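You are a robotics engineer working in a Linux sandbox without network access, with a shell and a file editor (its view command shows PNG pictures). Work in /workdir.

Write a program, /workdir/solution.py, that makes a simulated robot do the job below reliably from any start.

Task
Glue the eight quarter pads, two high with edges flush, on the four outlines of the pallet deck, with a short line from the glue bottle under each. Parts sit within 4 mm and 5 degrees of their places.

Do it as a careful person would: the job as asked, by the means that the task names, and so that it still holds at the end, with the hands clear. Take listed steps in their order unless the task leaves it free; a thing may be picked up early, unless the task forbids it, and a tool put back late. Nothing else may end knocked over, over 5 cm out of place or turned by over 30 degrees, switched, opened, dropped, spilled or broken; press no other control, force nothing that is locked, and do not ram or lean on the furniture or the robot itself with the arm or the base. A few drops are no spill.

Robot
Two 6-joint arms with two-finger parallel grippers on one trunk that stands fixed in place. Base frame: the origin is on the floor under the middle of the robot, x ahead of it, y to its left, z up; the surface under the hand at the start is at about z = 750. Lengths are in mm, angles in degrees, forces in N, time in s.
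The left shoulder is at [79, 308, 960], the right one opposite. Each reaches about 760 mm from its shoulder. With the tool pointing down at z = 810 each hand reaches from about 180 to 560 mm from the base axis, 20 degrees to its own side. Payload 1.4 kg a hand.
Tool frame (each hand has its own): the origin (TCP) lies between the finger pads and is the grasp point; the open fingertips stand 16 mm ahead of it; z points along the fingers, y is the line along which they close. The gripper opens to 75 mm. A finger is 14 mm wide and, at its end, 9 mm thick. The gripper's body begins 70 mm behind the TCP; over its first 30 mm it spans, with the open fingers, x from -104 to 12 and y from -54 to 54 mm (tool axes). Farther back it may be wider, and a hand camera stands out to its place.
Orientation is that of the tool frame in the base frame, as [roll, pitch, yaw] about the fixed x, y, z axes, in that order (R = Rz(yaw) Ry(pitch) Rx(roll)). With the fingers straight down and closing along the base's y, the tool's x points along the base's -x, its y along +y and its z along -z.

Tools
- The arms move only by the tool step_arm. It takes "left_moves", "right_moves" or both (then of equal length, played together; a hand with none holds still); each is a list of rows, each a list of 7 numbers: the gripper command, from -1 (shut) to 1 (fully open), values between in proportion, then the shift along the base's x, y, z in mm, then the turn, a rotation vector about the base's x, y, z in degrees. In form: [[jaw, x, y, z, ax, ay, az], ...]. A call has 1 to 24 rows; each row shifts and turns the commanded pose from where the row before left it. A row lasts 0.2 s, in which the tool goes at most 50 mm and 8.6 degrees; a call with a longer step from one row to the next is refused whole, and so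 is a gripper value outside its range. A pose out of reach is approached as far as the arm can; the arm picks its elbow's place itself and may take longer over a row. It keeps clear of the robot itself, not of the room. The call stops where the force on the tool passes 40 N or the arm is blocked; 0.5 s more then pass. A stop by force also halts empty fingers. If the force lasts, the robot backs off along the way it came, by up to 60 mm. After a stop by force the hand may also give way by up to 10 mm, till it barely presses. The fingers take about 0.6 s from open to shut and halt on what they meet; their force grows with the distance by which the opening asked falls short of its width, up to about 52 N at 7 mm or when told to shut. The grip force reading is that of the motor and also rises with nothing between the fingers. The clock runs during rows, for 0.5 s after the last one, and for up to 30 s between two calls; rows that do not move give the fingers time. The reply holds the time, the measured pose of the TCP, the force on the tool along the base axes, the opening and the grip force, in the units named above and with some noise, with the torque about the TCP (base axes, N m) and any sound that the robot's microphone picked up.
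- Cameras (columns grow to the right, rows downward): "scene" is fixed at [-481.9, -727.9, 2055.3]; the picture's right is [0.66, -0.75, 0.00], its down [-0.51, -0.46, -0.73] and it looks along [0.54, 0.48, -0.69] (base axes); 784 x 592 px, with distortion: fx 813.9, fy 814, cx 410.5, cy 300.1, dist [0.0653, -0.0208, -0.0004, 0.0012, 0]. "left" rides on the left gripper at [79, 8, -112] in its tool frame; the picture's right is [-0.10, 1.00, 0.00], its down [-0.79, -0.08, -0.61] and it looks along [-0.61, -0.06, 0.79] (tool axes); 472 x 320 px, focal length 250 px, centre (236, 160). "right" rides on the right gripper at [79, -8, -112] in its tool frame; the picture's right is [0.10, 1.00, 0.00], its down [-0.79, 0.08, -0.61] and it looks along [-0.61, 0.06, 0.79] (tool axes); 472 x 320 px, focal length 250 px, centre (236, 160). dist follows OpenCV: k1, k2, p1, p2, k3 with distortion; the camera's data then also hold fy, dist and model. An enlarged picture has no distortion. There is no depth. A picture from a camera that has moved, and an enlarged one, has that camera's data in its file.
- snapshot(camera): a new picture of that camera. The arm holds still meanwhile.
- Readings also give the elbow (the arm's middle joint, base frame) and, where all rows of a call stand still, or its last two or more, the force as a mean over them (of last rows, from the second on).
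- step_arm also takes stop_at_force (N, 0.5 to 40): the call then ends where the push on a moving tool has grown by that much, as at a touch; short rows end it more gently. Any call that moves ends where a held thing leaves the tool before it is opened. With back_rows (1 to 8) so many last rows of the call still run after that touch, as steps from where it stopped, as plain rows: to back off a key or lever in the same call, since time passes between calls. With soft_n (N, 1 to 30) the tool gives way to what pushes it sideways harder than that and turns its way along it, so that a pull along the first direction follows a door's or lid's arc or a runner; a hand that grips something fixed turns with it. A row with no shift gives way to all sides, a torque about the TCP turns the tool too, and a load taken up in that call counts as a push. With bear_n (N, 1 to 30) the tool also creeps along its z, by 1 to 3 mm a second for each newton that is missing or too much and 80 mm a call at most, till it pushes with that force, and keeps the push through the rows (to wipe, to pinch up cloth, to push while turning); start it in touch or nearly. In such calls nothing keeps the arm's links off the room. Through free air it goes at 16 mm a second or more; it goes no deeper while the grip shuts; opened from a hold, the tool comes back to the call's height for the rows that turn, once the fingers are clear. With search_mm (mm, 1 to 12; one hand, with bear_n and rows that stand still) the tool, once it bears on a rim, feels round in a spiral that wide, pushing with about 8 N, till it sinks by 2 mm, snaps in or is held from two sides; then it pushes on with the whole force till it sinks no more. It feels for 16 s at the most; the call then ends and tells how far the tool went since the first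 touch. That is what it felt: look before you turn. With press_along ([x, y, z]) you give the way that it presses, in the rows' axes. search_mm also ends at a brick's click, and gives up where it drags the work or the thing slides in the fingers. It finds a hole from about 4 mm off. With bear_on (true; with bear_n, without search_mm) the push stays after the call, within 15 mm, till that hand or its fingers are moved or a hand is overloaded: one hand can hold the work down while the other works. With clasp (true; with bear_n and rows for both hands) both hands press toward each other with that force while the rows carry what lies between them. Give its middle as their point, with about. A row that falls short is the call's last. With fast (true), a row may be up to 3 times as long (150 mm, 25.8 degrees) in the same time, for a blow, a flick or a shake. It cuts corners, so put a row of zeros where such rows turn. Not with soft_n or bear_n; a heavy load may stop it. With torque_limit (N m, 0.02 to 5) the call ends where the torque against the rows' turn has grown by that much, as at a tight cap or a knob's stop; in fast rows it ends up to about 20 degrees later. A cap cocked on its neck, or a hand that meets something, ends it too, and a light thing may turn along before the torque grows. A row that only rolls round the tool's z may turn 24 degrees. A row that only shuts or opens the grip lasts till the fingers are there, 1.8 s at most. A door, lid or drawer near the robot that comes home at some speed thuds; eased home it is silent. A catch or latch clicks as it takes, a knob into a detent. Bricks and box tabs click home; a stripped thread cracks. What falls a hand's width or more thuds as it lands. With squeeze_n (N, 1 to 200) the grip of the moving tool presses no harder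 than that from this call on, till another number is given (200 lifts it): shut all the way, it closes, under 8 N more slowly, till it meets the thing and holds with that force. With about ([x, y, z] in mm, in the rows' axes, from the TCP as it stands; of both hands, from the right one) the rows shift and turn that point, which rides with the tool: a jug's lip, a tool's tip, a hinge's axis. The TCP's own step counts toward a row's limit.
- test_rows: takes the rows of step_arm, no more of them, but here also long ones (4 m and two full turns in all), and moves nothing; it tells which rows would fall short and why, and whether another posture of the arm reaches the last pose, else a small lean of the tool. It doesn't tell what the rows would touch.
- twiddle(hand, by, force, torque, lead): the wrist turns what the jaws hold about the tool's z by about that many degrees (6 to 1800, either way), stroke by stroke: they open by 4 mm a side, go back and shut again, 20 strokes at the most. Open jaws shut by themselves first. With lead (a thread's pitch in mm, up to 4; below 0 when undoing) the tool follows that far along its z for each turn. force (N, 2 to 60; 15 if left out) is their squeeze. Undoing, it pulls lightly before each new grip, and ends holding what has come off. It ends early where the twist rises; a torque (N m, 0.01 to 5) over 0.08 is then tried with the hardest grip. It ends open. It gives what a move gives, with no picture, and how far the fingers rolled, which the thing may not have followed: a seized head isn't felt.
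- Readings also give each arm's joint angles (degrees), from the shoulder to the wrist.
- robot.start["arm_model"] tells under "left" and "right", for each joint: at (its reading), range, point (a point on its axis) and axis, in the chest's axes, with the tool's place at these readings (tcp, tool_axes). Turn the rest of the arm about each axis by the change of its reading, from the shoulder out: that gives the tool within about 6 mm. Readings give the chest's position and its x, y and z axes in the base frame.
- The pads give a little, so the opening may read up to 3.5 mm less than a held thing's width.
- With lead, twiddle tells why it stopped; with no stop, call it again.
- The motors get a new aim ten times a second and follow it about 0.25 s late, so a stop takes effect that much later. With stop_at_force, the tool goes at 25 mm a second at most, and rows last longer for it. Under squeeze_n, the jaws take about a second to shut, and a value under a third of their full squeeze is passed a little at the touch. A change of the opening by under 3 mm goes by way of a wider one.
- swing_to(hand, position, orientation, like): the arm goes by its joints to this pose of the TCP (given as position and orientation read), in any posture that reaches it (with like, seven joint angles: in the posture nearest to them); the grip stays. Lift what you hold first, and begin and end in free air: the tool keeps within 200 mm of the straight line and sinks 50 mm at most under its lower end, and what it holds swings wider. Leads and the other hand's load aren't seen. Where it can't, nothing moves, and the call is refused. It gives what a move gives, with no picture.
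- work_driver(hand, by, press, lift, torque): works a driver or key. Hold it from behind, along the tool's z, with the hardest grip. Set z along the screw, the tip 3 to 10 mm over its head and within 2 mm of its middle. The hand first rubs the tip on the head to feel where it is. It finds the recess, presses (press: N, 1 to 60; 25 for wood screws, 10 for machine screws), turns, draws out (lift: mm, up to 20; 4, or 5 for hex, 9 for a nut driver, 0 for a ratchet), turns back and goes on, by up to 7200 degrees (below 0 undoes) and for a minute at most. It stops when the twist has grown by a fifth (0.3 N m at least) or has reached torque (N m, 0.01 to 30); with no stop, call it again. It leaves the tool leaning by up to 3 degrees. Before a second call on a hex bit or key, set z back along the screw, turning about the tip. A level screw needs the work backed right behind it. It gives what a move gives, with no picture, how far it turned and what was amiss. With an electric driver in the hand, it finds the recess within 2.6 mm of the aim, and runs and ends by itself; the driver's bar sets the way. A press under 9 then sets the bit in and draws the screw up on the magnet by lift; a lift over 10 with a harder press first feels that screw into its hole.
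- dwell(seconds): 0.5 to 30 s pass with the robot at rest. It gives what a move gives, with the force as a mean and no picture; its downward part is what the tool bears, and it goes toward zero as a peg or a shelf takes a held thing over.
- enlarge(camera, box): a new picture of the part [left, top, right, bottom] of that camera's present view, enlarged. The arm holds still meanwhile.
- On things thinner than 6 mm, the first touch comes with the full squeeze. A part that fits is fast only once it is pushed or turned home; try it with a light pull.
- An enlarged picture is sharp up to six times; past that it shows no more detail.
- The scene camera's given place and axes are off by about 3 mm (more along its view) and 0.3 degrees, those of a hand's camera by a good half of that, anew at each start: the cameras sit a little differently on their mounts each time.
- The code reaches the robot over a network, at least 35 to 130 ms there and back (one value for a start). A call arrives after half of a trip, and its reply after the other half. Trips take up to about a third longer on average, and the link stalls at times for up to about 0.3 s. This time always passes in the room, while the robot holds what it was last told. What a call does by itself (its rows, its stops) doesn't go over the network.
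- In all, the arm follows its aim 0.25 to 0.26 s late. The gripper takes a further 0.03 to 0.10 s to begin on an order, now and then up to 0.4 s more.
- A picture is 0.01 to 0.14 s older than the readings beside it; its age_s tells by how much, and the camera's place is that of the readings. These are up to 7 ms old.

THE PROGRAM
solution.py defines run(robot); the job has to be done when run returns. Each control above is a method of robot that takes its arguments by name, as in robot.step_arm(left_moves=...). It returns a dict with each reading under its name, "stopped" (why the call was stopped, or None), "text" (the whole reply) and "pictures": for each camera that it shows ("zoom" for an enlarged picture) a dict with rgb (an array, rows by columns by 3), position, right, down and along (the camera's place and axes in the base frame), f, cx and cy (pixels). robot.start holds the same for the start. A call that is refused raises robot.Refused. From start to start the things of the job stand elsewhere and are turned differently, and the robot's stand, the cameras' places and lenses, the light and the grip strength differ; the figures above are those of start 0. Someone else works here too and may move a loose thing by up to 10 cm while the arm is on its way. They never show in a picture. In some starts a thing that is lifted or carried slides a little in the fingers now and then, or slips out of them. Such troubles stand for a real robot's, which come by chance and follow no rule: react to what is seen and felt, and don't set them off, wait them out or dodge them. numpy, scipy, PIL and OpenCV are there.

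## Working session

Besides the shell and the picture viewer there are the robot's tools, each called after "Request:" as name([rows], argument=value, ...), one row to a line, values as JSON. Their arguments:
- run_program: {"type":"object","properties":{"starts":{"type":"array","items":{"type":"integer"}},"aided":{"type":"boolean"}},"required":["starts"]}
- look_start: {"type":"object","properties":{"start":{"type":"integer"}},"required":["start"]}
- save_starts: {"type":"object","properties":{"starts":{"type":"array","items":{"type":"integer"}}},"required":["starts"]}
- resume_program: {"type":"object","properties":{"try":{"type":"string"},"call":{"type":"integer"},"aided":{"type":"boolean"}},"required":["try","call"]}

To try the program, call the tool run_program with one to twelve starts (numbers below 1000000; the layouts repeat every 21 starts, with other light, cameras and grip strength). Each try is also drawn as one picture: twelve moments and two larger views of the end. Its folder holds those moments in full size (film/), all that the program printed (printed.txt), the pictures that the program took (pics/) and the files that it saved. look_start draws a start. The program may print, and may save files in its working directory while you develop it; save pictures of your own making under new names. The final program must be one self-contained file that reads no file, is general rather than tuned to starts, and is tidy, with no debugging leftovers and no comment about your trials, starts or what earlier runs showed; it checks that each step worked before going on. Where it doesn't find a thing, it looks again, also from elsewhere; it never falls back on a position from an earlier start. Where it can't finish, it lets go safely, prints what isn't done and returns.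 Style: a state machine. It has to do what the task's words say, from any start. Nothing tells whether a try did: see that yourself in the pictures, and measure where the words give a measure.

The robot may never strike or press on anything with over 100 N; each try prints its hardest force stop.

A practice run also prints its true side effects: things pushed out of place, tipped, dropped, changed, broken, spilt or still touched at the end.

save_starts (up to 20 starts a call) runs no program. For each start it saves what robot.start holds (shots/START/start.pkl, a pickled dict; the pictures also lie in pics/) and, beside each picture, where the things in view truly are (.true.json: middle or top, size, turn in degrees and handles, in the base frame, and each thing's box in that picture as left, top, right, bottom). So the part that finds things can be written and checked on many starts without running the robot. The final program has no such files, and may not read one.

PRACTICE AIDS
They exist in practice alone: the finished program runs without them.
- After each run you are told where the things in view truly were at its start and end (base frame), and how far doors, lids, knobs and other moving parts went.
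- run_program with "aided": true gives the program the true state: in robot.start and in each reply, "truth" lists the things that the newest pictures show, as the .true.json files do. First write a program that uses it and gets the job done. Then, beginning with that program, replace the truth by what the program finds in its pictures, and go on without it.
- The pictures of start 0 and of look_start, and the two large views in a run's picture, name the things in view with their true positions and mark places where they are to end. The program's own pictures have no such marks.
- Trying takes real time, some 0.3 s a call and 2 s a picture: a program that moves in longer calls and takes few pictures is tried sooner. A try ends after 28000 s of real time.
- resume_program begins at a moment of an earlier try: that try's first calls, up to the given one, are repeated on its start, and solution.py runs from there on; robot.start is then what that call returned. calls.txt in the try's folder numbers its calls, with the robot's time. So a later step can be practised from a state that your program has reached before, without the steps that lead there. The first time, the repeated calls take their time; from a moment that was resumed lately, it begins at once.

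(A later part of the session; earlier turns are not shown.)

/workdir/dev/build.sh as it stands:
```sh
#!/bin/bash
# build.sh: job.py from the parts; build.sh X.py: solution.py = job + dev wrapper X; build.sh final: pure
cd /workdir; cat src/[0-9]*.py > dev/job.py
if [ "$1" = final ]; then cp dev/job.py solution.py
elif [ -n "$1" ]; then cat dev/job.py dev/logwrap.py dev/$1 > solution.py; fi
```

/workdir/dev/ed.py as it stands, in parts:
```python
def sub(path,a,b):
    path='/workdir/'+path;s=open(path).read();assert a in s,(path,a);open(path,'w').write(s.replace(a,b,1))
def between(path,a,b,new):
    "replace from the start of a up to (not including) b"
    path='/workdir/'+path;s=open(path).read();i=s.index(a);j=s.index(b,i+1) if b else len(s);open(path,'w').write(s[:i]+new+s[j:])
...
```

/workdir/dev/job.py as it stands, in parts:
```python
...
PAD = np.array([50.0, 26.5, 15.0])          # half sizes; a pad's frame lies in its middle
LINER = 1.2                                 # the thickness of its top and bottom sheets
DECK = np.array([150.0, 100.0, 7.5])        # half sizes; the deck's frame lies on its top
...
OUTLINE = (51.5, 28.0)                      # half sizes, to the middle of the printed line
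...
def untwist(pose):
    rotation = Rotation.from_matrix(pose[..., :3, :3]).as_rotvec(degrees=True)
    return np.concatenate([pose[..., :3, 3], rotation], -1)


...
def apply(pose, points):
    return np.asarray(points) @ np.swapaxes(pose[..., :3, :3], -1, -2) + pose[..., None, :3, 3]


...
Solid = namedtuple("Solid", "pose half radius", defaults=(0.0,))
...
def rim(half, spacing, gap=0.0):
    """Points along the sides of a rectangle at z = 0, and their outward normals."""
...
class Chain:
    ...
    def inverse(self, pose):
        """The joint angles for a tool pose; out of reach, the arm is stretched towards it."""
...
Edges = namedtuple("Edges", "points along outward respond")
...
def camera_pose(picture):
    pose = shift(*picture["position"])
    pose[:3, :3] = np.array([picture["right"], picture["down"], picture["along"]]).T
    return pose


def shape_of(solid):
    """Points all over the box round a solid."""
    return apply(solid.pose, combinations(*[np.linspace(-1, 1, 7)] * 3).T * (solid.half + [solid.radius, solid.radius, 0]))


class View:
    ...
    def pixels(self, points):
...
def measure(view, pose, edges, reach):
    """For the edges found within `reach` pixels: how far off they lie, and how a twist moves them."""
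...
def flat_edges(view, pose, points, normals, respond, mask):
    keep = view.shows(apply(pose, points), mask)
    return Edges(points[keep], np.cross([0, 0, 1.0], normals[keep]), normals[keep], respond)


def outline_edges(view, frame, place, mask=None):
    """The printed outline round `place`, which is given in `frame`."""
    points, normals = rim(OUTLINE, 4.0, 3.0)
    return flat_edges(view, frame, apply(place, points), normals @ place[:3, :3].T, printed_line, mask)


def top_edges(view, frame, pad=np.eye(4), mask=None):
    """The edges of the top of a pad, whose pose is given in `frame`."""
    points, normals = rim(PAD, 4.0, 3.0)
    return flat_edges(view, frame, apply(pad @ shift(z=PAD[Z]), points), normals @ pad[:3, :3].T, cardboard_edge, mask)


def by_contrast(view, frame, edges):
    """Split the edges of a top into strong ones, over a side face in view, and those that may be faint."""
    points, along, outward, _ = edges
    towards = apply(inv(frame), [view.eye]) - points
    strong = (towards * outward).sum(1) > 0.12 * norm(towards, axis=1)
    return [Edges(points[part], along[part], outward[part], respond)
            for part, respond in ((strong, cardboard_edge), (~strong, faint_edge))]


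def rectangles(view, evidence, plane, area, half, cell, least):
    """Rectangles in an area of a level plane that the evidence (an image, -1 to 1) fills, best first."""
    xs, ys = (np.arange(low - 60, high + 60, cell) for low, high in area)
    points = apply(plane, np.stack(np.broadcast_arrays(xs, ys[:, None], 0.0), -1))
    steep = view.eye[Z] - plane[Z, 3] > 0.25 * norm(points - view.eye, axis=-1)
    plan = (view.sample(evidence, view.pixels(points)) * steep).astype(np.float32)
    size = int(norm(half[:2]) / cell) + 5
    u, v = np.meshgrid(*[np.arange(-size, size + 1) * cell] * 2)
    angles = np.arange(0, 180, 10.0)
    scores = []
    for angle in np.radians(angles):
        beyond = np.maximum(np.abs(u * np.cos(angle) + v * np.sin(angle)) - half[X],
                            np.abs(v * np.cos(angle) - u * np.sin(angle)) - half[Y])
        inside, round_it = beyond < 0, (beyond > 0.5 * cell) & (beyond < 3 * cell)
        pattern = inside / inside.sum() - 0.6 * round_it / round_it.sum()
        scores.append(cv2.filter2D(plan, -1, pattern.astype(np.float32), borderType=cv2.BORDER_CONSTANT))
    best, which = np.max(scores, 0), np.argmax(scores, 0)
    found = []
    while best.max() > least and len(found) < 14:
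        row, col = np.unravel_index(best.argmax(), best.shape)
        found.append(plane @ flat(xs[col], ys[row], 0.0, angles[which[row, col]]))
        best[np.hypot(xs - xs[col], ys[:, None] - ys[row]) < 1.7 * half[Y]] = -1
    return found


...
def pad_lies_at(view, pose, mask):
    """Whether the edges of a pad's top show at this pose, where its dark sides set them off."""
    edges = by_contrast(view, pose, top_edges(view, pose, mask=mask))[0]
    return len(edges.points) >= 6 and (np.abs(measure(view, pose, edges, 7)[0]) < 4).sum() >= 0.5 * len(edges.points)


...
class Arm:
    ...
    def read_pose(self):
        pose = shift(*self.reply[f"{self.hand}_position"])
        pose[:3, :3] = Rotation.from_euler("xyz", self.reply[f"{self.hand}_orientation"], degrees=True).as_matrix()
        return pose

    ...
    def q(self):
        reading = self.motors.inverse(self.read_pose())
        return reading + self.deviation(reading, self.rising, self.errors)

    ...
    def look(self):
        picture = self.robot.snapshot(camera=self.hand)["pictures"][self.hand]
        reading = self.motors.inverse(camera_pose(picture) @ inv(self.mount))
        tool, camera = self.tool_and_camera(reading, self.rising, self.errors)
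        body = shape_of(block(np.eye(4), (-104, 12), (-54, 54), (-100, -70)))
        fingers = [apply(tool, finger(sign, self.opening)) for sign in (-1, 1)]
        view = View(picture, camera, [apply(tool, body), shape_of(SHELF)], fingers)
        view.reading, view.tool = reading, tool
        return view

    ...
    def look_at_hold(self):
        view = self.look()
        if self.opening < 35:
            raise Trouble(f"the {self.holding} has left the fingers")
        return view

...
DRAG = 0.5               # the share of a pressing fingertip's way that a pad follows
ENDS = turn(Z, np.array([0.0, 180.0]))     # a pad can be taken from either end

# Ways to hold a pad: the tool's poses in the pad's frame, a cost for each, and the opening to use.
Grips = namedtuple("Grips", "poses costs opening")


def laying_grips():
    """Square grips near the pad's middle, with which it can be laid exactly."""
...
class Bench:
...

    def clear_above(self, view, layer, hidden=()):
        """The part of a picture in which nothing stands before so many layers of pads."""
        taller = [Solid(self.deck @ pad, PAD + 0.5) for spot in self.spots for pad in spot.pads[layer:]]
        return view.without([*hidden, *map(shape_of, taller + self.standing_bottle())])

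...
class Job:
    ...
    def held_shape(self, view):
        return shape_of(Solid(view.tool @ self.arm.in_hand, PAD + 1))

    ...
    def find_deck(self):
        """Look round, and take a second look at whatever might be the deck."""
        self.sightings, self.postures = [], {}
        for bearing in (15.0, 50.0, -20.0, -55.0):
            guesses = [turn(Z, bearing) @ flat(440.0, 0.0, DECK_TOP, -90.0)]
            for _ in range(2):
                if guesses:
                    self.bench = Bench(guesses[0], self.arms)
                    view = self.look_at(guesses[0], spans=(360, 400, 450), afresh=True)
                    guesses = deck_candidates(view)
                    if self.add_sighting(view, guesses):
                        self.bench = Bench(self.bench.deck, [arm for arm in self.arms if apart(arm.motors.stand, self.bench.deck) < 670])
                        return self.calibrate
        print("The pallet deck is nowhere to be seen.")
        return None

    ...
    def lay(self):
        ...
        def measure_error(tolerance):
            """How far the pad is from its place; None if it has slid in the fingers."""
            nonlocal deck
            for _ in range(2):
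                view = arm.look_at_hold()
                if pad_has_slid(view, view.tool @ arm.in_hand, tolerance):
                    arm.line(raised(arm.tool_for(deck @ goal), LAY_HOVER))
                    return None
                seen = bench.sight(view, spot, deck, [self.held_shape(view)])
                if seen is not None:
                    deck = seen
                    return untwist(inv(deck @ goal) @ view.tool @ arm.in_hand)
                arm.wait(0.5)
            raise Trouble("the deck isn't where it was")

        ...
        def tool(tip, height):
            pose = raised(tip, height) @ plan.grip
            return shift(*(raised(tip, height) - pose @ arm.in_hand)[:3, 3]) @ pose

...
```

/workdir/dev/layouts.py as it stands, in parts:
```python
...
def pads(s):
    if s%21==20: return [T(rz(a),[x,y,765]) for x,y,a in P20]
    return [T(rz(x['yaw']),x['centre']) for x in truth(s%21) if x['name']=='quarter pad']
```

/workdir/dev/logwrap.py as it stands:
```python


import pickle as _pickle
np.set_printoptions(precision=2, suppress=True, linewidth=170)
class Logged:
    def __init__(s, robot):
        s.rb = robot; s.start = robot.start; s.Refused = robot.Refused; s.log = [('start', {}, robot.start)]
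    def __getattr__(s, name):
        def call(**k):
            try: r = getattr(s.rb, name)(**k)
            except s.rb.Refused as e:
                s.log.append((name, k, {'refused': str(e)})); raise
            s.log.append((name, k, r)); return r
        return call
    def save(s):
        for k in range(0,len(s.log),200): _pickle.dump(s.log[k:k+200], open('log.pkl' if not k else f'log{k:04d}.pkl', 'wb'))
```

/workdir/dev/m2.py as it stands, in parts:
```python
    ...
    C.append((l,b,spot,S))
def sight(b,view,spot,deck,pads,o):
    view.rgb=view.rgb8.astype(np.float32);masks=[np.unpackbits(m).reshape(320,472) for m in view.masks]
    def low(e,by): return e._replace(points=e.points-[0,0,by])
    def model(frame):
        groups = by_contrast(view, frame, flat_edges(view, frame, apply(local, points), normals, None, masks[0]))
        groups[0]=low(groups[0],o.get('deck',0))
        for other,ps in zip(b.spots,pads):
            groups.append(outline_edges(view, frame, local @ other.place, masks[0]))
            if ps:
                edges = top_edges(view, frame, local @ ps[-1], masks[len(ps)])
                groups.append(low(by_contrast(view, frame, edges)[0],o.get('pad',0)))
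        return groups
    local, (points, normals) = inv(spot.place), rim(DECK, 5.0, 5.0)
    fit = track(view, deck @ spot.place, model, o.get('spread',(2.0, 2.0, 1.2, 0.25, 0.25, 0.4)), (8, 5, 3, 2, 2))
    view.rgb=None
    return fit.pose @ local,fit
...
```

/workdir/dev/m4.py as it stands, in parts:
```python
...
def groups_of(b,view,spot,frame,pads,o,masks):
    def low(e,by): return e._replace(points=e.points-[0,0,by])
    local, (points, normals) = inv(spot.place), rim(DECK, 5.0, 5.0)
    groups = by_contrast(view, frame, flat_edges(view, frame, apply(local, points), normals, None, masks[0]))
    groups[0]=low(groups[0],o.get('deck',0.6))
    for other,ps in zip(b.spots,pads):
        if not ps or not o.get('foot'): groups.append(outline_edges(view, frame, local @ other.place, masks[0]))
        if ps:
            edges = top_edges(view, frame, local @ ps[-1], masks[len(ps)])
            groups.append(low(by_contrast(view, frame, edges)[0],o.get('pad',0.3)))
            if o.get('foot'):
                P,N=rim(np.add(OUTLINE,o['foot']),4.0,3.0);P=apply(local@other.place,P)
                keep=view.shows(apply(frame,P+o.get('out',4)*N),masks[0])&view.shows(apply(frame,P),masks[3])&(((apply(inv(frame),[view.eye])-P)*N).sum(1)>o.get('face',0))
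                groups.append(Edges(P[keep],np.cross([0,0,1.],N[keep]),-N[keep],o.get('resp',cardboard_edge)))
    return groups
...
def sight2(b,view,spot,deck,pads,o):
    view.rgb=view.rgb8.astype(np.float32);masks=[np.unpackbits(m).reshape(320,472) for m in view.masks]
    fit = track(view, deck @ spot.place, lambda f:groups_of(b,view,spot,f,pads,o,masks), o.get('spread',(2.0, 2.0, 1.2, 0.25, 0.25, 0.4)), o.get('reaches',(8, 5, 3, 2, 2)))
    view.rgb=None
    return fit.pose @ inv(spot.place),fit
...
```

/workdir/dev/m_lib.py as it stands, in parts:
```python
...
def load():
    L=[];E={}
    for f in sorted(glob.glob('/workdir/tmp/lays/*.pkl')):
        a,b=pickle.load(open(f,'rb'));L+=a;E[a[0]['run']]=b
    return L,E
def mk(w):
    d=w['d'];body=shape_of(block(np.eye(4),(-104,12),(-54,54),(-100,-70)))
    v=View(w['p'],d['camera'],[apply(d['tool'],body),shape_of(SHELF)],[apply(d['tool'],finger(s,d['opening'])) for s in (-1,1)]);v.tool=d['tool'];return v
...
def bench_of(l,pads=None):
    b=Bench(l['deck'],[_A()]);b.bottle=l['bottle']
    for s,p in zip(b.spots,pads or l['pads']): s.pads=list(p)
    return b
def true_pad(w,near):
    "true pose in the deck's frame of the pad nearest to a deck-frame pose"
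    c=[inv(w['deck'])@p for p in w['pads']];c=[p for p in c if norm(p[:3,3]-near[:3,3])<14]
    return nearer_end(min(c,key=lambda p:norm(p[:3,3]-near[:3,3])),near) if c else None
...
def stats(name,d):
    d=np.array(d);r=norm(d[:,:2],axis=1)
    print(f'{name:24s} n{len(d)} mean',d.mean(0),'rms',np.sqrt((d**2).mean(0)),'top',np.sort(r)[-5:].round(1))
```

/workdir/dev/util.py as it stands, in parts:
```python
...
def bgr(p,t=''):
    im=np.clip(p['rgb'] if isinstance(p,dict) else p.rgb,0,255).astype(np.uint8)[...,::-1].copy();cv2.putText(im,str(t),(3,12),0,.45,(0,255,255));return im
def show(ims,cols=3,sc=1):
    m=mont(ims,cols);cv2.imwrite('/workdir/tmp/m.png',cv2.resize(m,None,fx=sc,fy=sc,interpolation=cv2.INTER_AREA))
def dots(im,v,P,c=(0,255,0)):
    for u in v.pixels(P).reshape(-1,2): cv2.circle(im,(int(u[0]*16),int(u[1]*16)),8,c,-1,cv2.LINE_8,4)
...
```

```bash
cd /workdir/dev; cat > m5.py <<'E'
from m4 import *
ims=[];o=dict(foot=1.2)
for l,b,spot,S in C:
    if (l['run'][-2:],S[-1][3]) not in (('22',388),('41',487),('29',363)): continue
    deck=b.deck
    for n,(v,held,t,i) in enumerate(S):
        seen,fit=sight2(b,v,spot,deck,l['pads'],o)
        e=untwist(inv(t)@inv(seen)@held);print(l['run'],i,e,untwist(inv(b.deck@spot.place)@seen@spot.place),np.sqrt(np.diag(inv(fit.information))))
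        deck=seen
        if n in(0,1,len(S)-1):
            v.rgb=v.rgb8.astype(np.float32);im=bgr(v,f'{l["run"][-2:]} {i} e{e[0]:.1f}')
            masks=[np.unpackbits(m).reshape(320,472) for m in v.masks]
            for g in groups_of(b,v,spot,fit.pose,l['pads'],o,masks):
                if len(g.points): dots(im,v,apply(fit.pose,g.points))
            ims.append(im)
show(ims,3,1.2)
E
time python m5.py
```

```text
027_start22 366 [-0.43  0.23 -0.11 -0.22  0.06 -0.09] [-1.2   0.32 -0.06 -0.01  0.12  0.04] [1.33 0.29 0.46 0.22 0.21 0.23]
027_start22 368 [ 2.22  0.19 -0.57 -0.45 -0.25  0.44] [ 0.96  0.94  0.12  0.08  0.4  -0.2 ] [0.34 0.26 0.28 0.17 0.12 0.21]
027_start22 379 [ 4.06  0.06 -0.61  0.01  1.18  0.19] [ 0.52 -0.7   0.65  0.11  0.51 -0.22] [1.63 0.24 0.26 0.18 0.16 0.25]
027_start22 388 [ 3.62 -0.41 -0.7   0.35  1.01  0.37] [ 0.08 -1.08  0.54  0.19  0.64 -0.21] [1.66 0.24 0.26 0.2  0.16 0.25]
027_start29 349 [-3.68  0.18 -0.47 -0.24 -0.04 -0.39] [-0.85 -1.37  0.68  0.04 -0.02 -0.18] [1.12 0.26 0.59 0.2  0.24 0.19]
027_start29 351 [-4.46 -0.06 -0.44 -0.93  0.07  0.29] [-1.71 -1.17  1.02  0.05 -0.03 -0.23] [1.05 0.28 0.51 0.23 0.23 0.2 ]
027_start29 357 [-4.12  0.43 -1.15 -0.32  1.49  0.07] [-1.71 -0.14  0.94  0.07 -0.02 -0.14] [2.   0.29 0.52 0.23 0.24 0.21]
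027_start29 363 [-3.98  0.65 -1.26 -0.09  1.99  0.03] [-1.72 -0.35  0.84  0.09 -0.01 -0.12] [2.   0.29 0.52 0.23 0.23 0.21]
027_start41 476 [ 1.84  0.47 -2.29 -0.32 -1.02  0.23] [ 0.79  1.23  1.75 -0.11 -0.09  0.15] [1.41 0.22 0.31 0.22 0.21 0.22]
027_start41 478 [ 3.42 -1.67 -3.45 -0.86 -1.04 -0.09] [ 2.62 -0.63  3.21 -0.22 -0.2   0.04] [0.39 0.42 0.38 0.21 0.15 0.26]
027_start41 482 [ 4.74 -1.61 -4.45 -0.39  0.04 -0.01] [ 2.63 -2.13  4.22 -0.26 -0.23 -0.07] [0.42 0.39 0.35 0.21 0.14 0.24]
027_start41 487 [ 5.3  -2.04 -4.23 -0.27 -0.05  0.  ] [ 3.57 -1.44  3.93 -0.23 -0.23 -0.14] [1.55 0.4  0.34 0.23 0.18 0.25]
real	0m10.691s
user	0m10.206s
sys	0m0.598s
```

View /workdir/tmp/m.png

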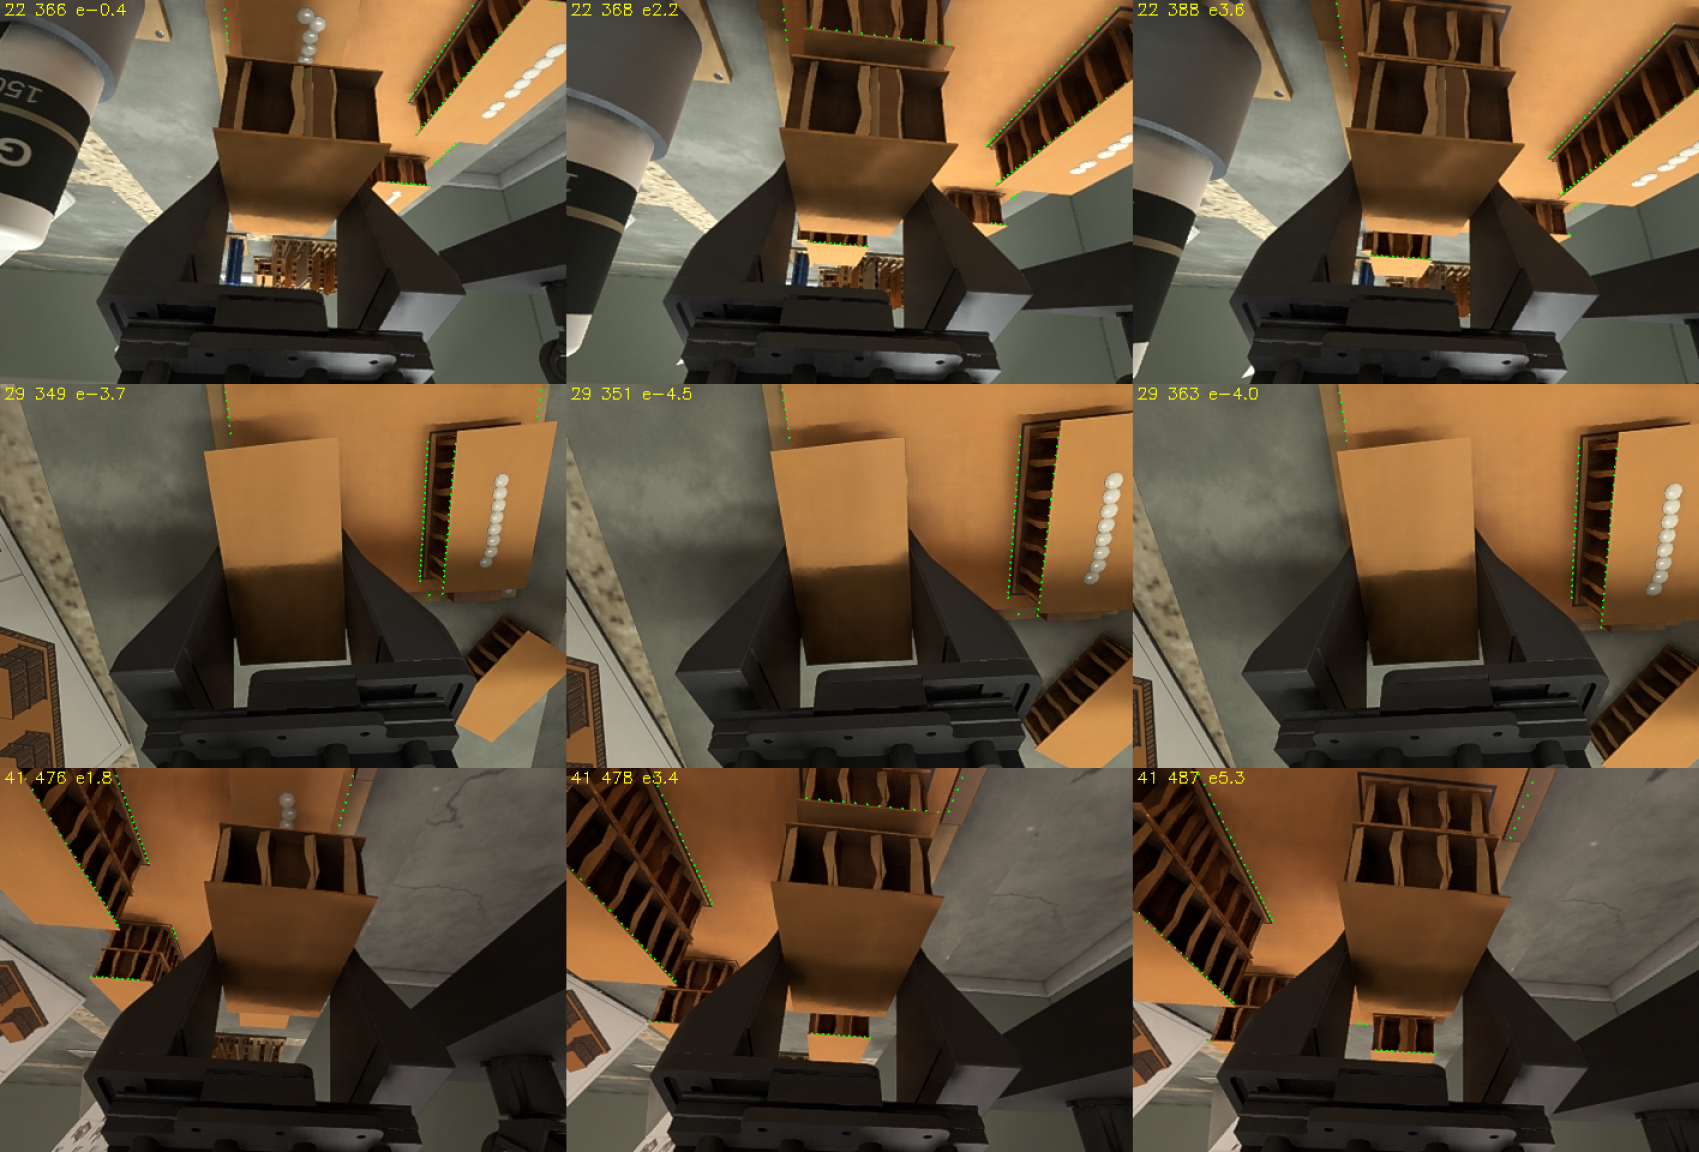

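```bash
cd /workdir/dev; cat > m6.py <<'E'
from m4 import *
import multiprocessing as mp
def ev(a):
    name,first,later,chain,o=a;res={}
    for l,b,spot,S in C:
        deck=b.deck;layer=len(spot.pads)
        for n,(v,held,t,i) in enumerate(S):
            seen,fit=sight2(b,v,spot,deck,l['pads'],dict(o,spread=later if n else first))
            if chain or n==0: deck=seen
            if t is not None and n==len(S)-1:
                e=untwist(inv(t)@inv(seen)@held)[[0,1,2,5]];e[1]*=(1 if l['hand']=='left' else -1);res.setdefault(layer,[]).append(e)
    return name,res
def scan(V):
    with mp.Pool(2) as p:
        for name,res in p.imap(ev,V):
            for k in res: stats(f'{name} L{k}',res[k])
if __name__=='__main__':
    s=lambda a,b,c,d:(a,a,b,c,c,d)
    scan([('A',s(.7,.3,.06,.15),s(.7,.3,.06,.15),True,{}),
          ('A foot',s(.7,.3,.06,.15),s(.7,.3,.06,.15),True,dict(foot=1.3)),
          ('B',s(1,.3,.06,.15),s(.3,.15,.03,.1),True,{}),
          ('B foot',s(1,.3,.06,.15),s(.3,.15,.03,.1),True,dict(foot=1.3)),
          ('C',s(1.5,.2,.04,.15),s(.5,.08,.02,.1),True,{}),
          ('C foot',s(1.5,.2,.04,.15),s(.5,.08,.02,.1),True,dict(foot=1.3)),
          ('D',s(1,.3,.06,.15),s(.4,.15,.03,.1),False,{}),
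          ('D foot',s(1,.3,.06,.15),s(.4,.15,.03,.1),False,dict(foot=1.3)),
          ])
E
export OMP_NUM_THREADS=1; time python m6.py
```

```text
A L0                     n44 mean [ 0.19  0.06 -0.38 -0.  ] rms [0.58 0.45 0.6  0.27] top [1.2 1.3 1.3 1.4 1.4]
A L1                     n44 mean [ 0.38 -0.13 -0.74 -0.09] rms [1.02 0.56 0.89 0.27] top [1.7 1.7 2.1 2.4 4. ]
A foot L0                n44 mean [ 0.19  0.04 -0.38 -0.  ] rms [0.58 0.46 0.6  0.26] top [1.1 1.2 1.4 1.4 1.4]
A foot L1                n44 mean [ 0.2  -0.06 -0.74 -0.08] rms [0.86 0.42 0.91 0.25] top [1.1 1.4 1.4 2.4 3.8]
B L0                     n44 mean [ 0.22  0.07 -0.42 -0.01] rms [0.59 0.5  0.61 0.27] top [1.2 1.4 1.4 1.4 1.5]
B L1                     n44 mean [ 0.27 -0.23 -0.66 -0.07] rms [0.98 0.76 0.81 0.26] top [2.3 2.3 2.3 2.3 2.7]
B foot L0                n44 mean [ 0.21  0.03 -0.42 -0.01] rms [0.59 0.49 0.61 0.27] top [1.1 1.2 1.4 1.4 1.6]
B foot L1                n44 mean [ 0.19 -0.2  -0.66 -0.07] rms [0.82 0.62 0.82 0.25] top [2.1 2.2 2.3 2.3 2.4]
C L0                     n44 mean [ 0.24  0.03 -0.46 -0.01] rms [0.6  0.49 0.64 0.27] top [1.2 1.2 1.2 1.4 1.6]
C L1                     n44 mean [ 0.25 -0.2  -0.62 -0.08] rms [0.87 0.8  0.77 0.26] top [1.8 1.9 1.9 2.7 2.7]
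C foot L0                n44 mean [ 0.24 -0.01 -0.45 -0.01] rms [0.6  0.5  0.64 0.26] top [1.2 1.2 1.2 1.4 1.7]
C foot L1                n44 mean [ 0.14 -0.14 -0.62 -0.07] rms [0.75 0.49 0.78 0.25] top [1.5 1.5 1.5 2.  2.6]
D L0                     n44 mean [ 0.22  0.09 -0.43 -0.02] rms [0.59 0.51 0.62 0.26] top [1.2 1.2 1.4 1.5 1.6]
D L1                     n44 mean [ 0.23 -0.22 -0.65 -0.07] rms [0.97 0.81 0.8  0.25] top [2.3 2.3 2.4 2.5 3. ]
D foot L0                n44 mean [ 0.22  0.04 -0.42 -0.02] rms [0.59 0.49 0.61 0.26] top [1.2 1.3 1.3 1.5 1.6]
D foot L1                n44 mean [ 0.11 -0.12 -0.65 -0.07] rms [0.89 0.48 0.8  0.25] top [1.4 1.6 2.3 2.4 2.9]
real	3m32.396s
user	6m35.798s
sys	0m0.643s
```

```bash
cd /workdir/dev; python - <<'E'
s=open('m4.py').read()
s=s.replace("            if o.get('foot'):\n","            if o.get('back'): groups.append(by_contrast(view, frame, edges)[1]._replace(respond=globals()[o['back']]))\n            if o.get('foot'):\n")
open('m4.py','w').write(s)
E
cat > m7.py <<'E'
from m6 import *
F=(1.5,1.5,.2,.04,.04,.15);G=(.5,.8,.08,.02,.02,.1)
scan([('base',F,G,True,dict(foot=1.3)),
      ('noface',F,G,True,dict(foot=1.3,face=-999)),
      ('noface out3',F,G,True,dict(foot=1.3,face=-999,out=3)),
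      ('back c',F,G,True,dict(foot=1.3,face=-999,back='cardboard_edge')),
      ('back f',F,G,True,dict(foot=1.3,face=-999,back='faint_edge')),
      ('pad0',F,G,True,dict(foot=1.3,face=-999,pad=0,deck=0)),
      ('pad.6',F,G,True,dict(foot=1.3,face=-999,pad=.6,deck=.6)),
      ('reach',F,G,True,dict(foot=1.3,face=-999,reaches=(5,3,2,2))),
      ])
E
export OMP_NUM_THREADS=1; time python m7.py
```

```text
base L0                  n44 mean [ 0.24 -0.01 -0.45 -0.01] rms [0.6  0.5  0.64 0.26] top [1.2 1.2 1.2 1.4 1.7]
base L1                  n44 mean [ 0.14 -0.14 -0.62 -0.07] rms [0.75 0.49 0.78 0.25] top [1.5 1.5 1.6 2.  2.6]
noface L0                n44 mean [ 0.24 -0.01 -0.45 -0.01] rms [0.6  0.5  0.64 0.26] top [1.2 1.2 1.2 1.4 1.7]
noface L1                n44 mean [ 0.2  -0.13 -0.62 -0.08] rms [0.64 0.47 0.78 0.25] top [1.4 1.4 1.4 1.5 1.9]
noface out3 L0           n44 mean [ 0.24 -0.01 -0.46 -0.01] rms [0.6  0.5  0.64 0.26] top [1.2 1.2 1.2 1.4 1.7]
noface out3 L1           n44 mean [ 0.16 -0.13 -0.62 -0.07] rms [0.58 0.51 0.78 0.25] top [1.2 1.3 1.4 1.5 1.6]
back c L0                n44 mean [ 0.25 -0.01 -0.47 -0.01] rms [0.6  0.5  0.65 0.26] top [1.2 1.2 1.2 1.4 1.7]
back c L1                n44 mean [ 0.1  -0.14 -0.67 -0.07] rms [0.81 0.47 0.81 0.25] top [1.4 1.5 1.5 1.9 3.1]
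back f L0                n44 mean [ 0.26 -0.02 -0.47  0.  ] rms [0.61 0.51 0.65 0.26] top [1.2 1.2 1.3 1.4 1.8]
back f L1                n44 mean [ 0.05 -0.14 -0.67 -0.06] rms [0.82 0.47 0.81 0.26] top [1.5 1.5 1.6 1.9 3.3]
pad0 L0                  n44 mean [ 0.4  -0.01 -0.44 -0.02] rms [0.73 0.5  0.63 0.26] top [1.2 1.4 1.5 1.6 2.1]
pad0 L1                  n44 mean [ 0.22 -0.13 -0.59 -0.08] rms [0.71 0.48 0.76 0.25] top [1.3 1.4 1.5 2.  2.1]
pad.6 L0                 n44 mean [ 0.25 -0.02 -0.48 -0.01] rms [0.6  0.51 0.66 0.26] top [1.2 1.2 1.2 1.4 1.7]
pad.6 L1                 n44 mean [ 0.16 -0.12 -0.64 -0.08] rms [0.61 0.44 0.79 0.26] top [1.2 1.3 1.3 1.4 1.7]
reach L0                 n44 mean [ 0.24 -0.01 -0.45 -0.01] rms [0.6  0.5  0.64 0.26] top [1.2 1.2 1.2 1.4 1.7]
reach L1                 n44 mean [ 0.23 -0.13 -0.62 -0.08] rms [0.63 0.47 0.78 0.25] top [1.4 1.4 1.4 1.6 1.9]
real	3m24.112s
user	6m32.134s
sys	0m0.785s
```

```bash
cd /workdir/runs; grep -c SLID 02[2-7]*/trace.txt | tr '\n' ' '; echo; grep -h "trouble" 02[0-7]*/trace.txt | sed 's/.*trouble//' | sort | uniq -c | sort -rn; cat ../dev/ed.py; grep -h "glue" 027*/trace.txt | grep -v "==" | awk '{print $4}' | sort -n | tr '\n' ' '
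```

```text
022_start21/trace.txt:0 022_start24/trace.txt:0 022_start25/trace.txt:0 022_start27/trace.txt:0 022_start31/trace.txt:0 022_start38/trace.txt:0 025_start25/trace.txt:0 025_start28/trace.txt:0 025_start38/trace.txt:0 025_start42/trace.txt:0 026_start28/trace.txt:0 027_start22/trace.txt:0 027_start23/trace.txt:0 027_start26/trace.txt:0 027_start29/trace.txt:0 027_start32/trace.txt:0 027_start34/trace.txt:0 027_start35/trace.txt:0 027_start36/trace.txt:0 027_start37/trace.txt:0 027_start40/trace.txt:0 027_start41/trace.txt:0 
     21  the bottle doesn't go down into its holder
      8  the pad isn't to be seen where it was laid
      5  the pad doesn't come down on its place
      4  the deck isn't where it was
      4  a pose is out of the left arm's reach
      3  the fingers don't get down beside the pad
      3  can't make out the bottle in the fingers
      2  the right arm was stopped: stopped in row 11 (right hand): the held thing left the tool; the commanded pose is now the measured one
def sub(path,a,b):
    path='/workdir/'+path;s=open(path).read();assert a in s,(path,a);open(path,'w').write(s.replace(a,b,1))
def between(path,a,b,new):
    "replace from the start of a up to (not including) b"
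    path='/workdir/'+path;s=open(path).read();i=s.index(a);j=s.index(b,i+1) if b else len(s);open(path,'w').write(s[:i]+new+s[j:])
B,V,A,P,J=['src/'+n for n in ('10_base.py','20_vision.py','30_arm.py','40_plan.py','50_job.py')]
32 44 45 46 49 49 50 50 50 50 50 50 50 50 51 51 51 51 51 51 51 52 52 52 52 53 53 53 53 53 53 54 54 54 55 55 55 55 56 56 56 56 56 56 56 57 57 57 57 57 57 57 57 57 58 58 58 58 58 58 58 58 58 58 58 58 58 58 59 59 59 59 59 59 59 60 60 60 60 60 60 60 61 61 61 61 63 65 65 65 65 65 65 
```

```bash
cd /workdir/runs; grep -l "left the tool" */trace.txt */printed.txt; grep -B8 -A14 "left the tool" $(grep -l "left the tool" */trace.txt | head -2) | cut -c1-190; grep -h "hand \[" 027*/trace.txt | awk '{gsub(/[\[\]]/," ");print}' | python3 -c "
import sys,numpy as np
R=[l.split() for l in sys.stdin];R=np.array([[float(x) for x in r[3:10]] for r in R])
for name,m in (('pad',R[:,6]>47),('bottle',R[:,6]<47)): print(name,m.sum(),R[m].mean(0).round(1),R[m].std(0).round(1),np.abs(R[m]).max(0))"
```

```text
021_start31/trace.txt
021_start31/printed.txt
 360.8 #220   sight [ 0.1 -0.1 -0.1  0.   0.2 -0. ] 132 149 err [ 2.4  -2.8  12.35 -1.23 -0.16 -0.08]
 365.7 #225   sight [ 0.9  0.8 -0.6 -0.2  0.2  0.1] 140 144 err [ 1.56  2.25 -0.01  0.17 -0.14 -0.07]
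 368.6 #228   sight [ 0.1  0.6  0.5 -0.   0.2 -0. ] 130 146 err [ 0.45 -4.01 11.24 -1.2  -0.71  0.4 ]
 374.4 #234   sight [-0.4  0.2 -0.8 -0.2  0.2  0.3] 133 140 err [-0.51 -0.39  0.21  0.42 -0.27 -0.46]
 385.1 #238   sight [-1.1  1.2  0.1 -0.1  0.2  0. ] 204 209 err 
 385.1 #238 laid 1 [ 0.51  0.39 15.    0.    0.   -0.46]
 385.1 #238 == take_bottle right
 394.8 #243   hand [ 1.16  0.12 -0.61 -0.13  0.18 -0.04] 40.6 (42, 46)
 398.3 #244 !! trouble the right arm was stopped: stopped in row 11 (right hand): the held thing left the tool; the commanded pose is now the measured one
 398.3 #244 == recover right
 400.8 #246 == take_bottle right
 408.6 #251   hand [ 1.17 -0.56  0.35  0.14 -0.31 -0.21] 40.3 (43, 46)
 411.4 #253   hand [ 2.23 -0.06  0.43  0.22 -0.2  -0.34] 40.3 (30, 30)
 411.4 #253 == draw_lines right
 414.3 #255   hand [ 2.14 -0.17  0.5   0.35 -0.5  -0.56] 40.3 (28, 30)
 428.0 #262   hand [ 2.18 -0.02  0.5   0.22 -0.33 -0.34] 40.3 (30, 30)
 437.8 #266 == return_bottle right
 441.4 #268   hand [ 2.21 -0.08  0.52  0.19 -0.21 -0.29] 40.3 (30, 30)
 449.5 #273 == inspect_glue right
 452.2 #275   sight [-0.3  0.2  1.   0.1 -0.  -0. ] 222 224 err 
 452.2 #275   glue 45 353
 454.4 #277   sight [-0.7 -1.1  0.3 -0.1  0.  -0.1] 180 181 err 
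 454.4 #277   glue 61 520
--
 584.4 #355   hand [ 1.98 -0.01 -0.03  0.16  0.35  0.01] 40.2 (30, 30)
 592.8 #358 == return_bottle right
 596.2 #360   hand [ 1.97 -0.03 -0.02  0.18  0.34 -0.03] 40.2 (30, 30)
 606.9 #367 == inspect_glue right
 609.8 #369   sight [-0.5  0.8  0.7  0.1 -0.1 -0. ] 207 209 err 
 609.8 #369   glue 58 749
 609.8 #369 == take_bottle right
 617.2 #373   hand [-0.94 -1.22 -0.29 -0.18 -0.2  -0.11] 40.2 (42, 46)
 620.0 #374 !! trouble the right arm was stopped: stopped in row 11 (right hand): the held thing left the tool; the commanded pose is now the measured one
 620.0 #374 == recover right
 622.5 #376 == take_bottle right
 629.7 #381   hand [ 1.68 -0.08  0.96  0.   -0.01 -0.18] 40.5 (44, 46)
 632.5 #383   hand [ 2.52 -0.03  1.48  0.08  0.06 -0.31] 40.5 (30, 30)
 632.5 #383 == draw_lines right
 636.0 #385   hand [ 7.15 -0.04  4.2   0.04  0.55 -0.25] 40.5 (31, 32)
 644.5 #388 == return_bottle right
 648.1 #390   hand [ 7.16 -0.01  4.36  0.04  0.84 -0.24] 40.5 (30, 32)
 658.6 #397 == inspect_glue right
 661.3 #399   sight [-0.1  0.7  0.8  0.1 -0.1  0. ] 204 207 err 
 661.3 #399   glue 62 869
 661.3 #399 == take_bottle right
 669.5 #404   hand [ 1.2  -0.08 -0.91 -0.17  0.53 -0.25] 40.4 (40, 46)
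 672.3 #406   hand [ 2.39 -0.07 -1.04 -0.07  0.62 -0.42] 40.4 (28, 30)
pad 88 [-0.6 -0.  -1.1 -0.   0.2  0.  52.2] [1.3 0.7 1.3 0.3 0.4 0.3 0.2] [ 3.83  1.87  4.04  0.97  1.35  1.08 52.6 ]
bottle 174 [ 0.5 -0.  -0.7 -0.   0.4  0.1 40.7] [1.  0.5 1.3 0.2 1.2 0.3 0.1] [ 2.49  1.07  3.27  0.53  6.49  1.14 41.  ]
```

```bash
cd /workdir/dev; cp -r ../src ../tmp/src_027; python - <<'E'
from ed import *
sub(A,"reading = self.motors.inverse(camera_pose(picture) @ inv(self.mount))","reading = self.motors.inverse(self.read_pose())")
between(V,"def outline_edges","def top_edges",'''def outline_edges(view, frame, place, mask=None):
    """The printed outline round `place`, which is given in `frame`."""
    points, normals = rim(OUTLINE, 4.0, 3.0)
    return flat_edges(view, frame, apply(place, points), normals, printed_line, mask)


def foot_edges(view, frame, place, mask):
    """The outer edge of an outline, which is all that shows of it round a laid pad."""
    points, normals = rim(np.add(OUTLINE, 1.3), 4.0, 3.0)
    points, along, outward, _ = flat_edges(view, frame, apply(place, points + 3 * normals), normals, None, mask)
    return Edges(points - 3 * outward, along, -outward, cardboard_edge)


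''')
between(V,"def by_contrast","def rectangles",'''def by_contrast(view, frame, edges):
    """Split the edges of a top into strong ones, over a side face in view, and those that may be faint."""
    points, along, outward, _ = edges
    towards = apply(inv(frame), [view.eye]) - points
    strong = (towards * outward).sum(1) > 0.12 * norm(towards, axis=1)
    return [Edges(points[strong] - [0, 0, LINER / 2], along[strong], outward[strong], cardboard_edge),
            Edges(points[~strong], along[~strong], outward[~strong], faint_edge)]


''')
between(P,"    def sight(","    def clear_above",'''    def sight(self, view, spot, deck, hidden=(), doubt=ROUGH):
        """The deck near a guess, as a picture shows it round a spot: by its edges, its outlines and
        the pads laid so far. None if the picture is at odds with that."""
        def model(frame):
            groups = by_contrast(view, frame, flat_edges(view, frame, apply(local, points), normals, None, masks[0]))
            for other in self.spots:
                groups.append((foot_edges if other.pads else outline_edges)(view, frame, local @ other.place, masks[0]))
                if other.pads:
                    edges = top_edges(view, frame, local @ other.pads[-1], masks[len(other.pads)])
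                    groups.append(by_contrast(view, frame, edges)[0])
            return groups

        local, (points, normals) = inv(spot.place), rim(DECK, 5.0, 5.0)
        masks = [self.clear_above(view, layer, hidden) for layer in range(3)]
        fit = track(view, deck @ spot.place, model, doubt, (8, 5, 3, 2, 2))
        return fit.pose @ local if fit.found >= 0.5 * fit.shown - 5 else None

''')
sub(P,'''# a pad can be taken from either end
''','''# a pad can be taken from either end

# Doubts about the deck's pose: from anywhere, from over a spot, and from near where it was last seen.
ROUGH = (2.0, 2.0, 1.2, 0.25, 0.25, 0.4)
LEVEL = (1.5, 1.5, 0.2, 0.04, 0.04, 0.15)
KNOWN = (0.5, 0.8, 0.08, 0.02, 0.02, 0.1)
''')
sub(J,'''            for _ in range(2):
                view = arm.look_at_hold()''','''            for doubt in (LEVEL if deck is bench.deck else KNOWN, LEVEL, ROUGH):
                view = arm.look_at_hold()''')
sub(J,"seen = bench.sight(view, spot, deck, [self.held_shape(view)])","seen = bench.sight(view, spot, deck, [self.held_shape(view)], doubt)")
E
./build.sh; cat > m8.py <<'E'
from m_lib import *
L,E=load();LF=[0];tk=job.track
def track(*a,**k): LF[0]=tk(*a,**k);return LF[0]
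job.track=track
res={};share=[]
for l in L:
    b=bench_of(l);spot=b.spots[l['spot']];deck=b.deck;layer=len(spot.pads)
    vs=[w for w in l['views'][1:] if w['d']['holding']=='pad']
    for n,w in enumerate(vs):
        v=mk(w);held=v.tool@l['in_hand']
        seen=b.sight(v,spot,deck,[shape_of(Solid(held,PAD+1))],KNOWN if n else LEVEL);share.append((round(LF[0].found/(LF[0].shown+1e-9),2),LF[0].shown,l['run'][-2:],w['i']))
        if seen is None: print('none',l['run'],w['i']);continue
        deck=seen
    m=inv(seen)@held;t=true_pad(w,m);res.setdefault(layer,[]).append(untwist(inv(t)@m)[[0,1,2,5]])
    w=l['views'][-1]
    if w['d']['holding'] is None:
        b=bench_of(l,w['d']['pads']);v=mk(w);spot=b.spots[l['spot']];d=b.sight(v,spot,b.deck)
        if d is None or not pad_lies_at(v,d@spot.pads[-1],b.clear_above(v,len(spot.pads))): print('check fails',l['run'],w['i'],d is None)
for k in res: stats(str(k),res[k])
print(sorted(share)[:12])
E
time python m8.py
```

```text
check fails 027_start29 158 False
check fails 027_start29 369 False
check fails 027_start29 413 False
check fails 027_start37 143 False
check fails 027_start37 457 False
check fails 027_start37 496 False
0                        n44 mean [ 0.25 -0.15 -0.48 -0.01] rms [0.59 0.51 0.66 0.26] top [1.2 1.2 1.2 1.4 1.7]
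1                        n44 mean [ 0.13 -0.17 -0.64 -0.07] rms [0.56 0.74 0.8  0.25] top [1.2 1.3 1.9 2.  3.1]
[(0.45, 55, '41', 478), (0.47, 78, '40', 386), (0.49, 74, '40', 391), (0.5, 50, '41', 482), (0.51, 77, '40', 406), (0.53, 75, '40', 398), (0.55, 73, '40', 379), (0.58, 48, '41', 487), (0.59, 68, '22', 379), (0.61, 66, '32', 393), (0.62, 55, '36', 479), (0.62, 68, '32', 398)]
real	0m43.506s
user	0m43.243s
sys	0m0.364s
```

```bash
cd /workdir/dev; cat > m9.py <<'E'
from m_lib import *
L,E=load();LF=[0];tk=job.track
def track(view,pose,model,*a,**k): LF[:]=[tk(view,pose,model,*a,**k),model];return LF[0]
job.track=track
ims=[];want=[(a.split('/')[0],int(a.split('/')[1])) for a in sys.argv[1:]]
for l in L:
    vs=[w for w in l['views'][1:] if w['d']['holding']=='pad']
    if not any((l['run'][-2:],w['i']) in want for w in vs): continue
    b=bench_of(l);spot=b.spots[l['spot']];deck=b.deck
    for n,w in enumerate(vs):
        v=mk(w);held=v.tool@l['in_hand']
        seen=b.sight(v,spot,deck,[shape_of(Solid(held,PAD+1))],KNOWN if n else LEVEL);deck=seen;m=inv(seen)@held;t=true_pad(w,m)
        print(l['run'],w['i'],untwist(inv(t)@m),untwist(inv(b.deck@spot.place)@seen@spot.place),LF[0].found,LF[0].shown)
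        if (l['run'][-2:],w['i']) in want:
            im=cv2.resize(bgr(v,w['i']),None,fx=1.7,fy=1.7,interpolation=cv2.INTER_CUBIC)
            for g in LF[1](LF[0].pose):
                for k in range(len(g.points)):
                    o,_=measure(v,LF[0].pose,Edges(g.points[k:k+1],g.along[k:k+1],g.outward[k:k+1],g.respond),4)
                    u=(v.pixels(apply(LF[0].pose,g.points[k:k+1]))[0]+.5)*1.7-.5
                    cv2.circle(im,(int(u[0]*16),int(u[1]*16)),20,(255,0,255) if not len(o) else (0,255,0) if abs(o[0])<1 else (0,0,255) if o[0]>0 else (255,255,0),-1,8,4)
            ims.append(im)
show(ims,2)
E
time python m9.py 41/478 40/386 22/379 36/479
```

```text
027_start22 366 [-0.96  0.15 -0.2  -0.22 -0.06 -0.06] [-1.53  0.25  0.03 -0.    0.01  0.01] 61 68
027_start22 368 [-0.79  0.08 -0.46 -0.53 -0.64  0.24] [-1.67  0.76  0.02 -0.    0.01 -0.  ] 64 86
027_start22 379 [ 1.37 -0.13 -0.01 -0.1   0.67 -0.03] [-1.77 -0.98  0.06 -0.01  0.01 -0.  ] 40 68
027_start22 388 [ 1.17 -0.36 -0.23  0.15  0.38  0.15] [-1.85 -1.18  0.07 -0.01  0.01  0.01] 46 73
027_start36 468 [-0.02 -0.17 -0.29 -0.83  0.08 -0.34] [-0.93 -0.73  0.04  0.   -0.    0.07] 75 101
027_start36 470 [-0.05 -0.12 -1.18 -1.35 -0.11 -0.  ] [-1.22 -0.66  0.04  0.   -0.    0.09] 58 80
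027_start36 475 [ 0.58 -0.24 -0.36 -0.61 -0.35  0.04] [-1.61 -0.35  0.05  0.   -0.    0.08] 43 65
027_start36 479 [ 0.35  0.02 -0.86  0.19 -0.19  0.08] [-1.84 -0.79  0.05 -0.   -0.    0.08] 34 55
027_start40 377 [-0.23 -0.14  0.23 -0.15 -0.12 -0.34] [-1.    0.7   0.14 -0.01  0.   -0.05] 55 63
027_start40 379 [ 0.31 -0.36 -0.44 -0.83 -0.45  0.36] [-0.31  0.84  0.11 -0.01  0.01 -0.07] 40 73
027_start40 386 [-0.97 -0.33  0.04 -0.22  0.1   0.17] [-0.36  1.73  0.09 -0.    0.01 -0.07] 37 78
027_start40 391 [ 0.4   0.27 -0.33  0.04  0.24  0.27] [-0.4   1.37  0.08 -0.    0.01 -0.08] 36 74
027_start40 398 [-0.74  0.06 -0.27 -0.31  0.57  0.07] [-0.45  1.65  0.07 -0.    0.01 -0.09] 40 75
027_start40 406 [-0.4  -0.39 -0.18 -0.09  0.64  0.09] [-0.5   1.98  0.05 -0.    0.01 -0.11] 39 77
027_start41 476 [-0.44  1.97 -0.64 -0.21 -0.93  0.34] [-1.64  2.91  0.1   0.01  0.    0.05] 34 42
027_start41 478 [-0.74  2.37 -0.4  -0.63 -0.84 -0.09] [-1.74  3.62  0.12  0.01  0.    0.04] 25 55
027_start41 482 [ 0.31  3.86 -0.37 -0.13  0.28 -0.12] [-2.    3.56  0.13  0.01  0.01  0.04] 25 50
027_start41 487 [ 0.04  3.12 -0.46 -0.04  0.18 -0.17] [-1.85  3.91  0.14  0.01  0.01  0.03] 28 48
real	0m3.596s
user	0m3.423s
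sys	0m0.316s
```

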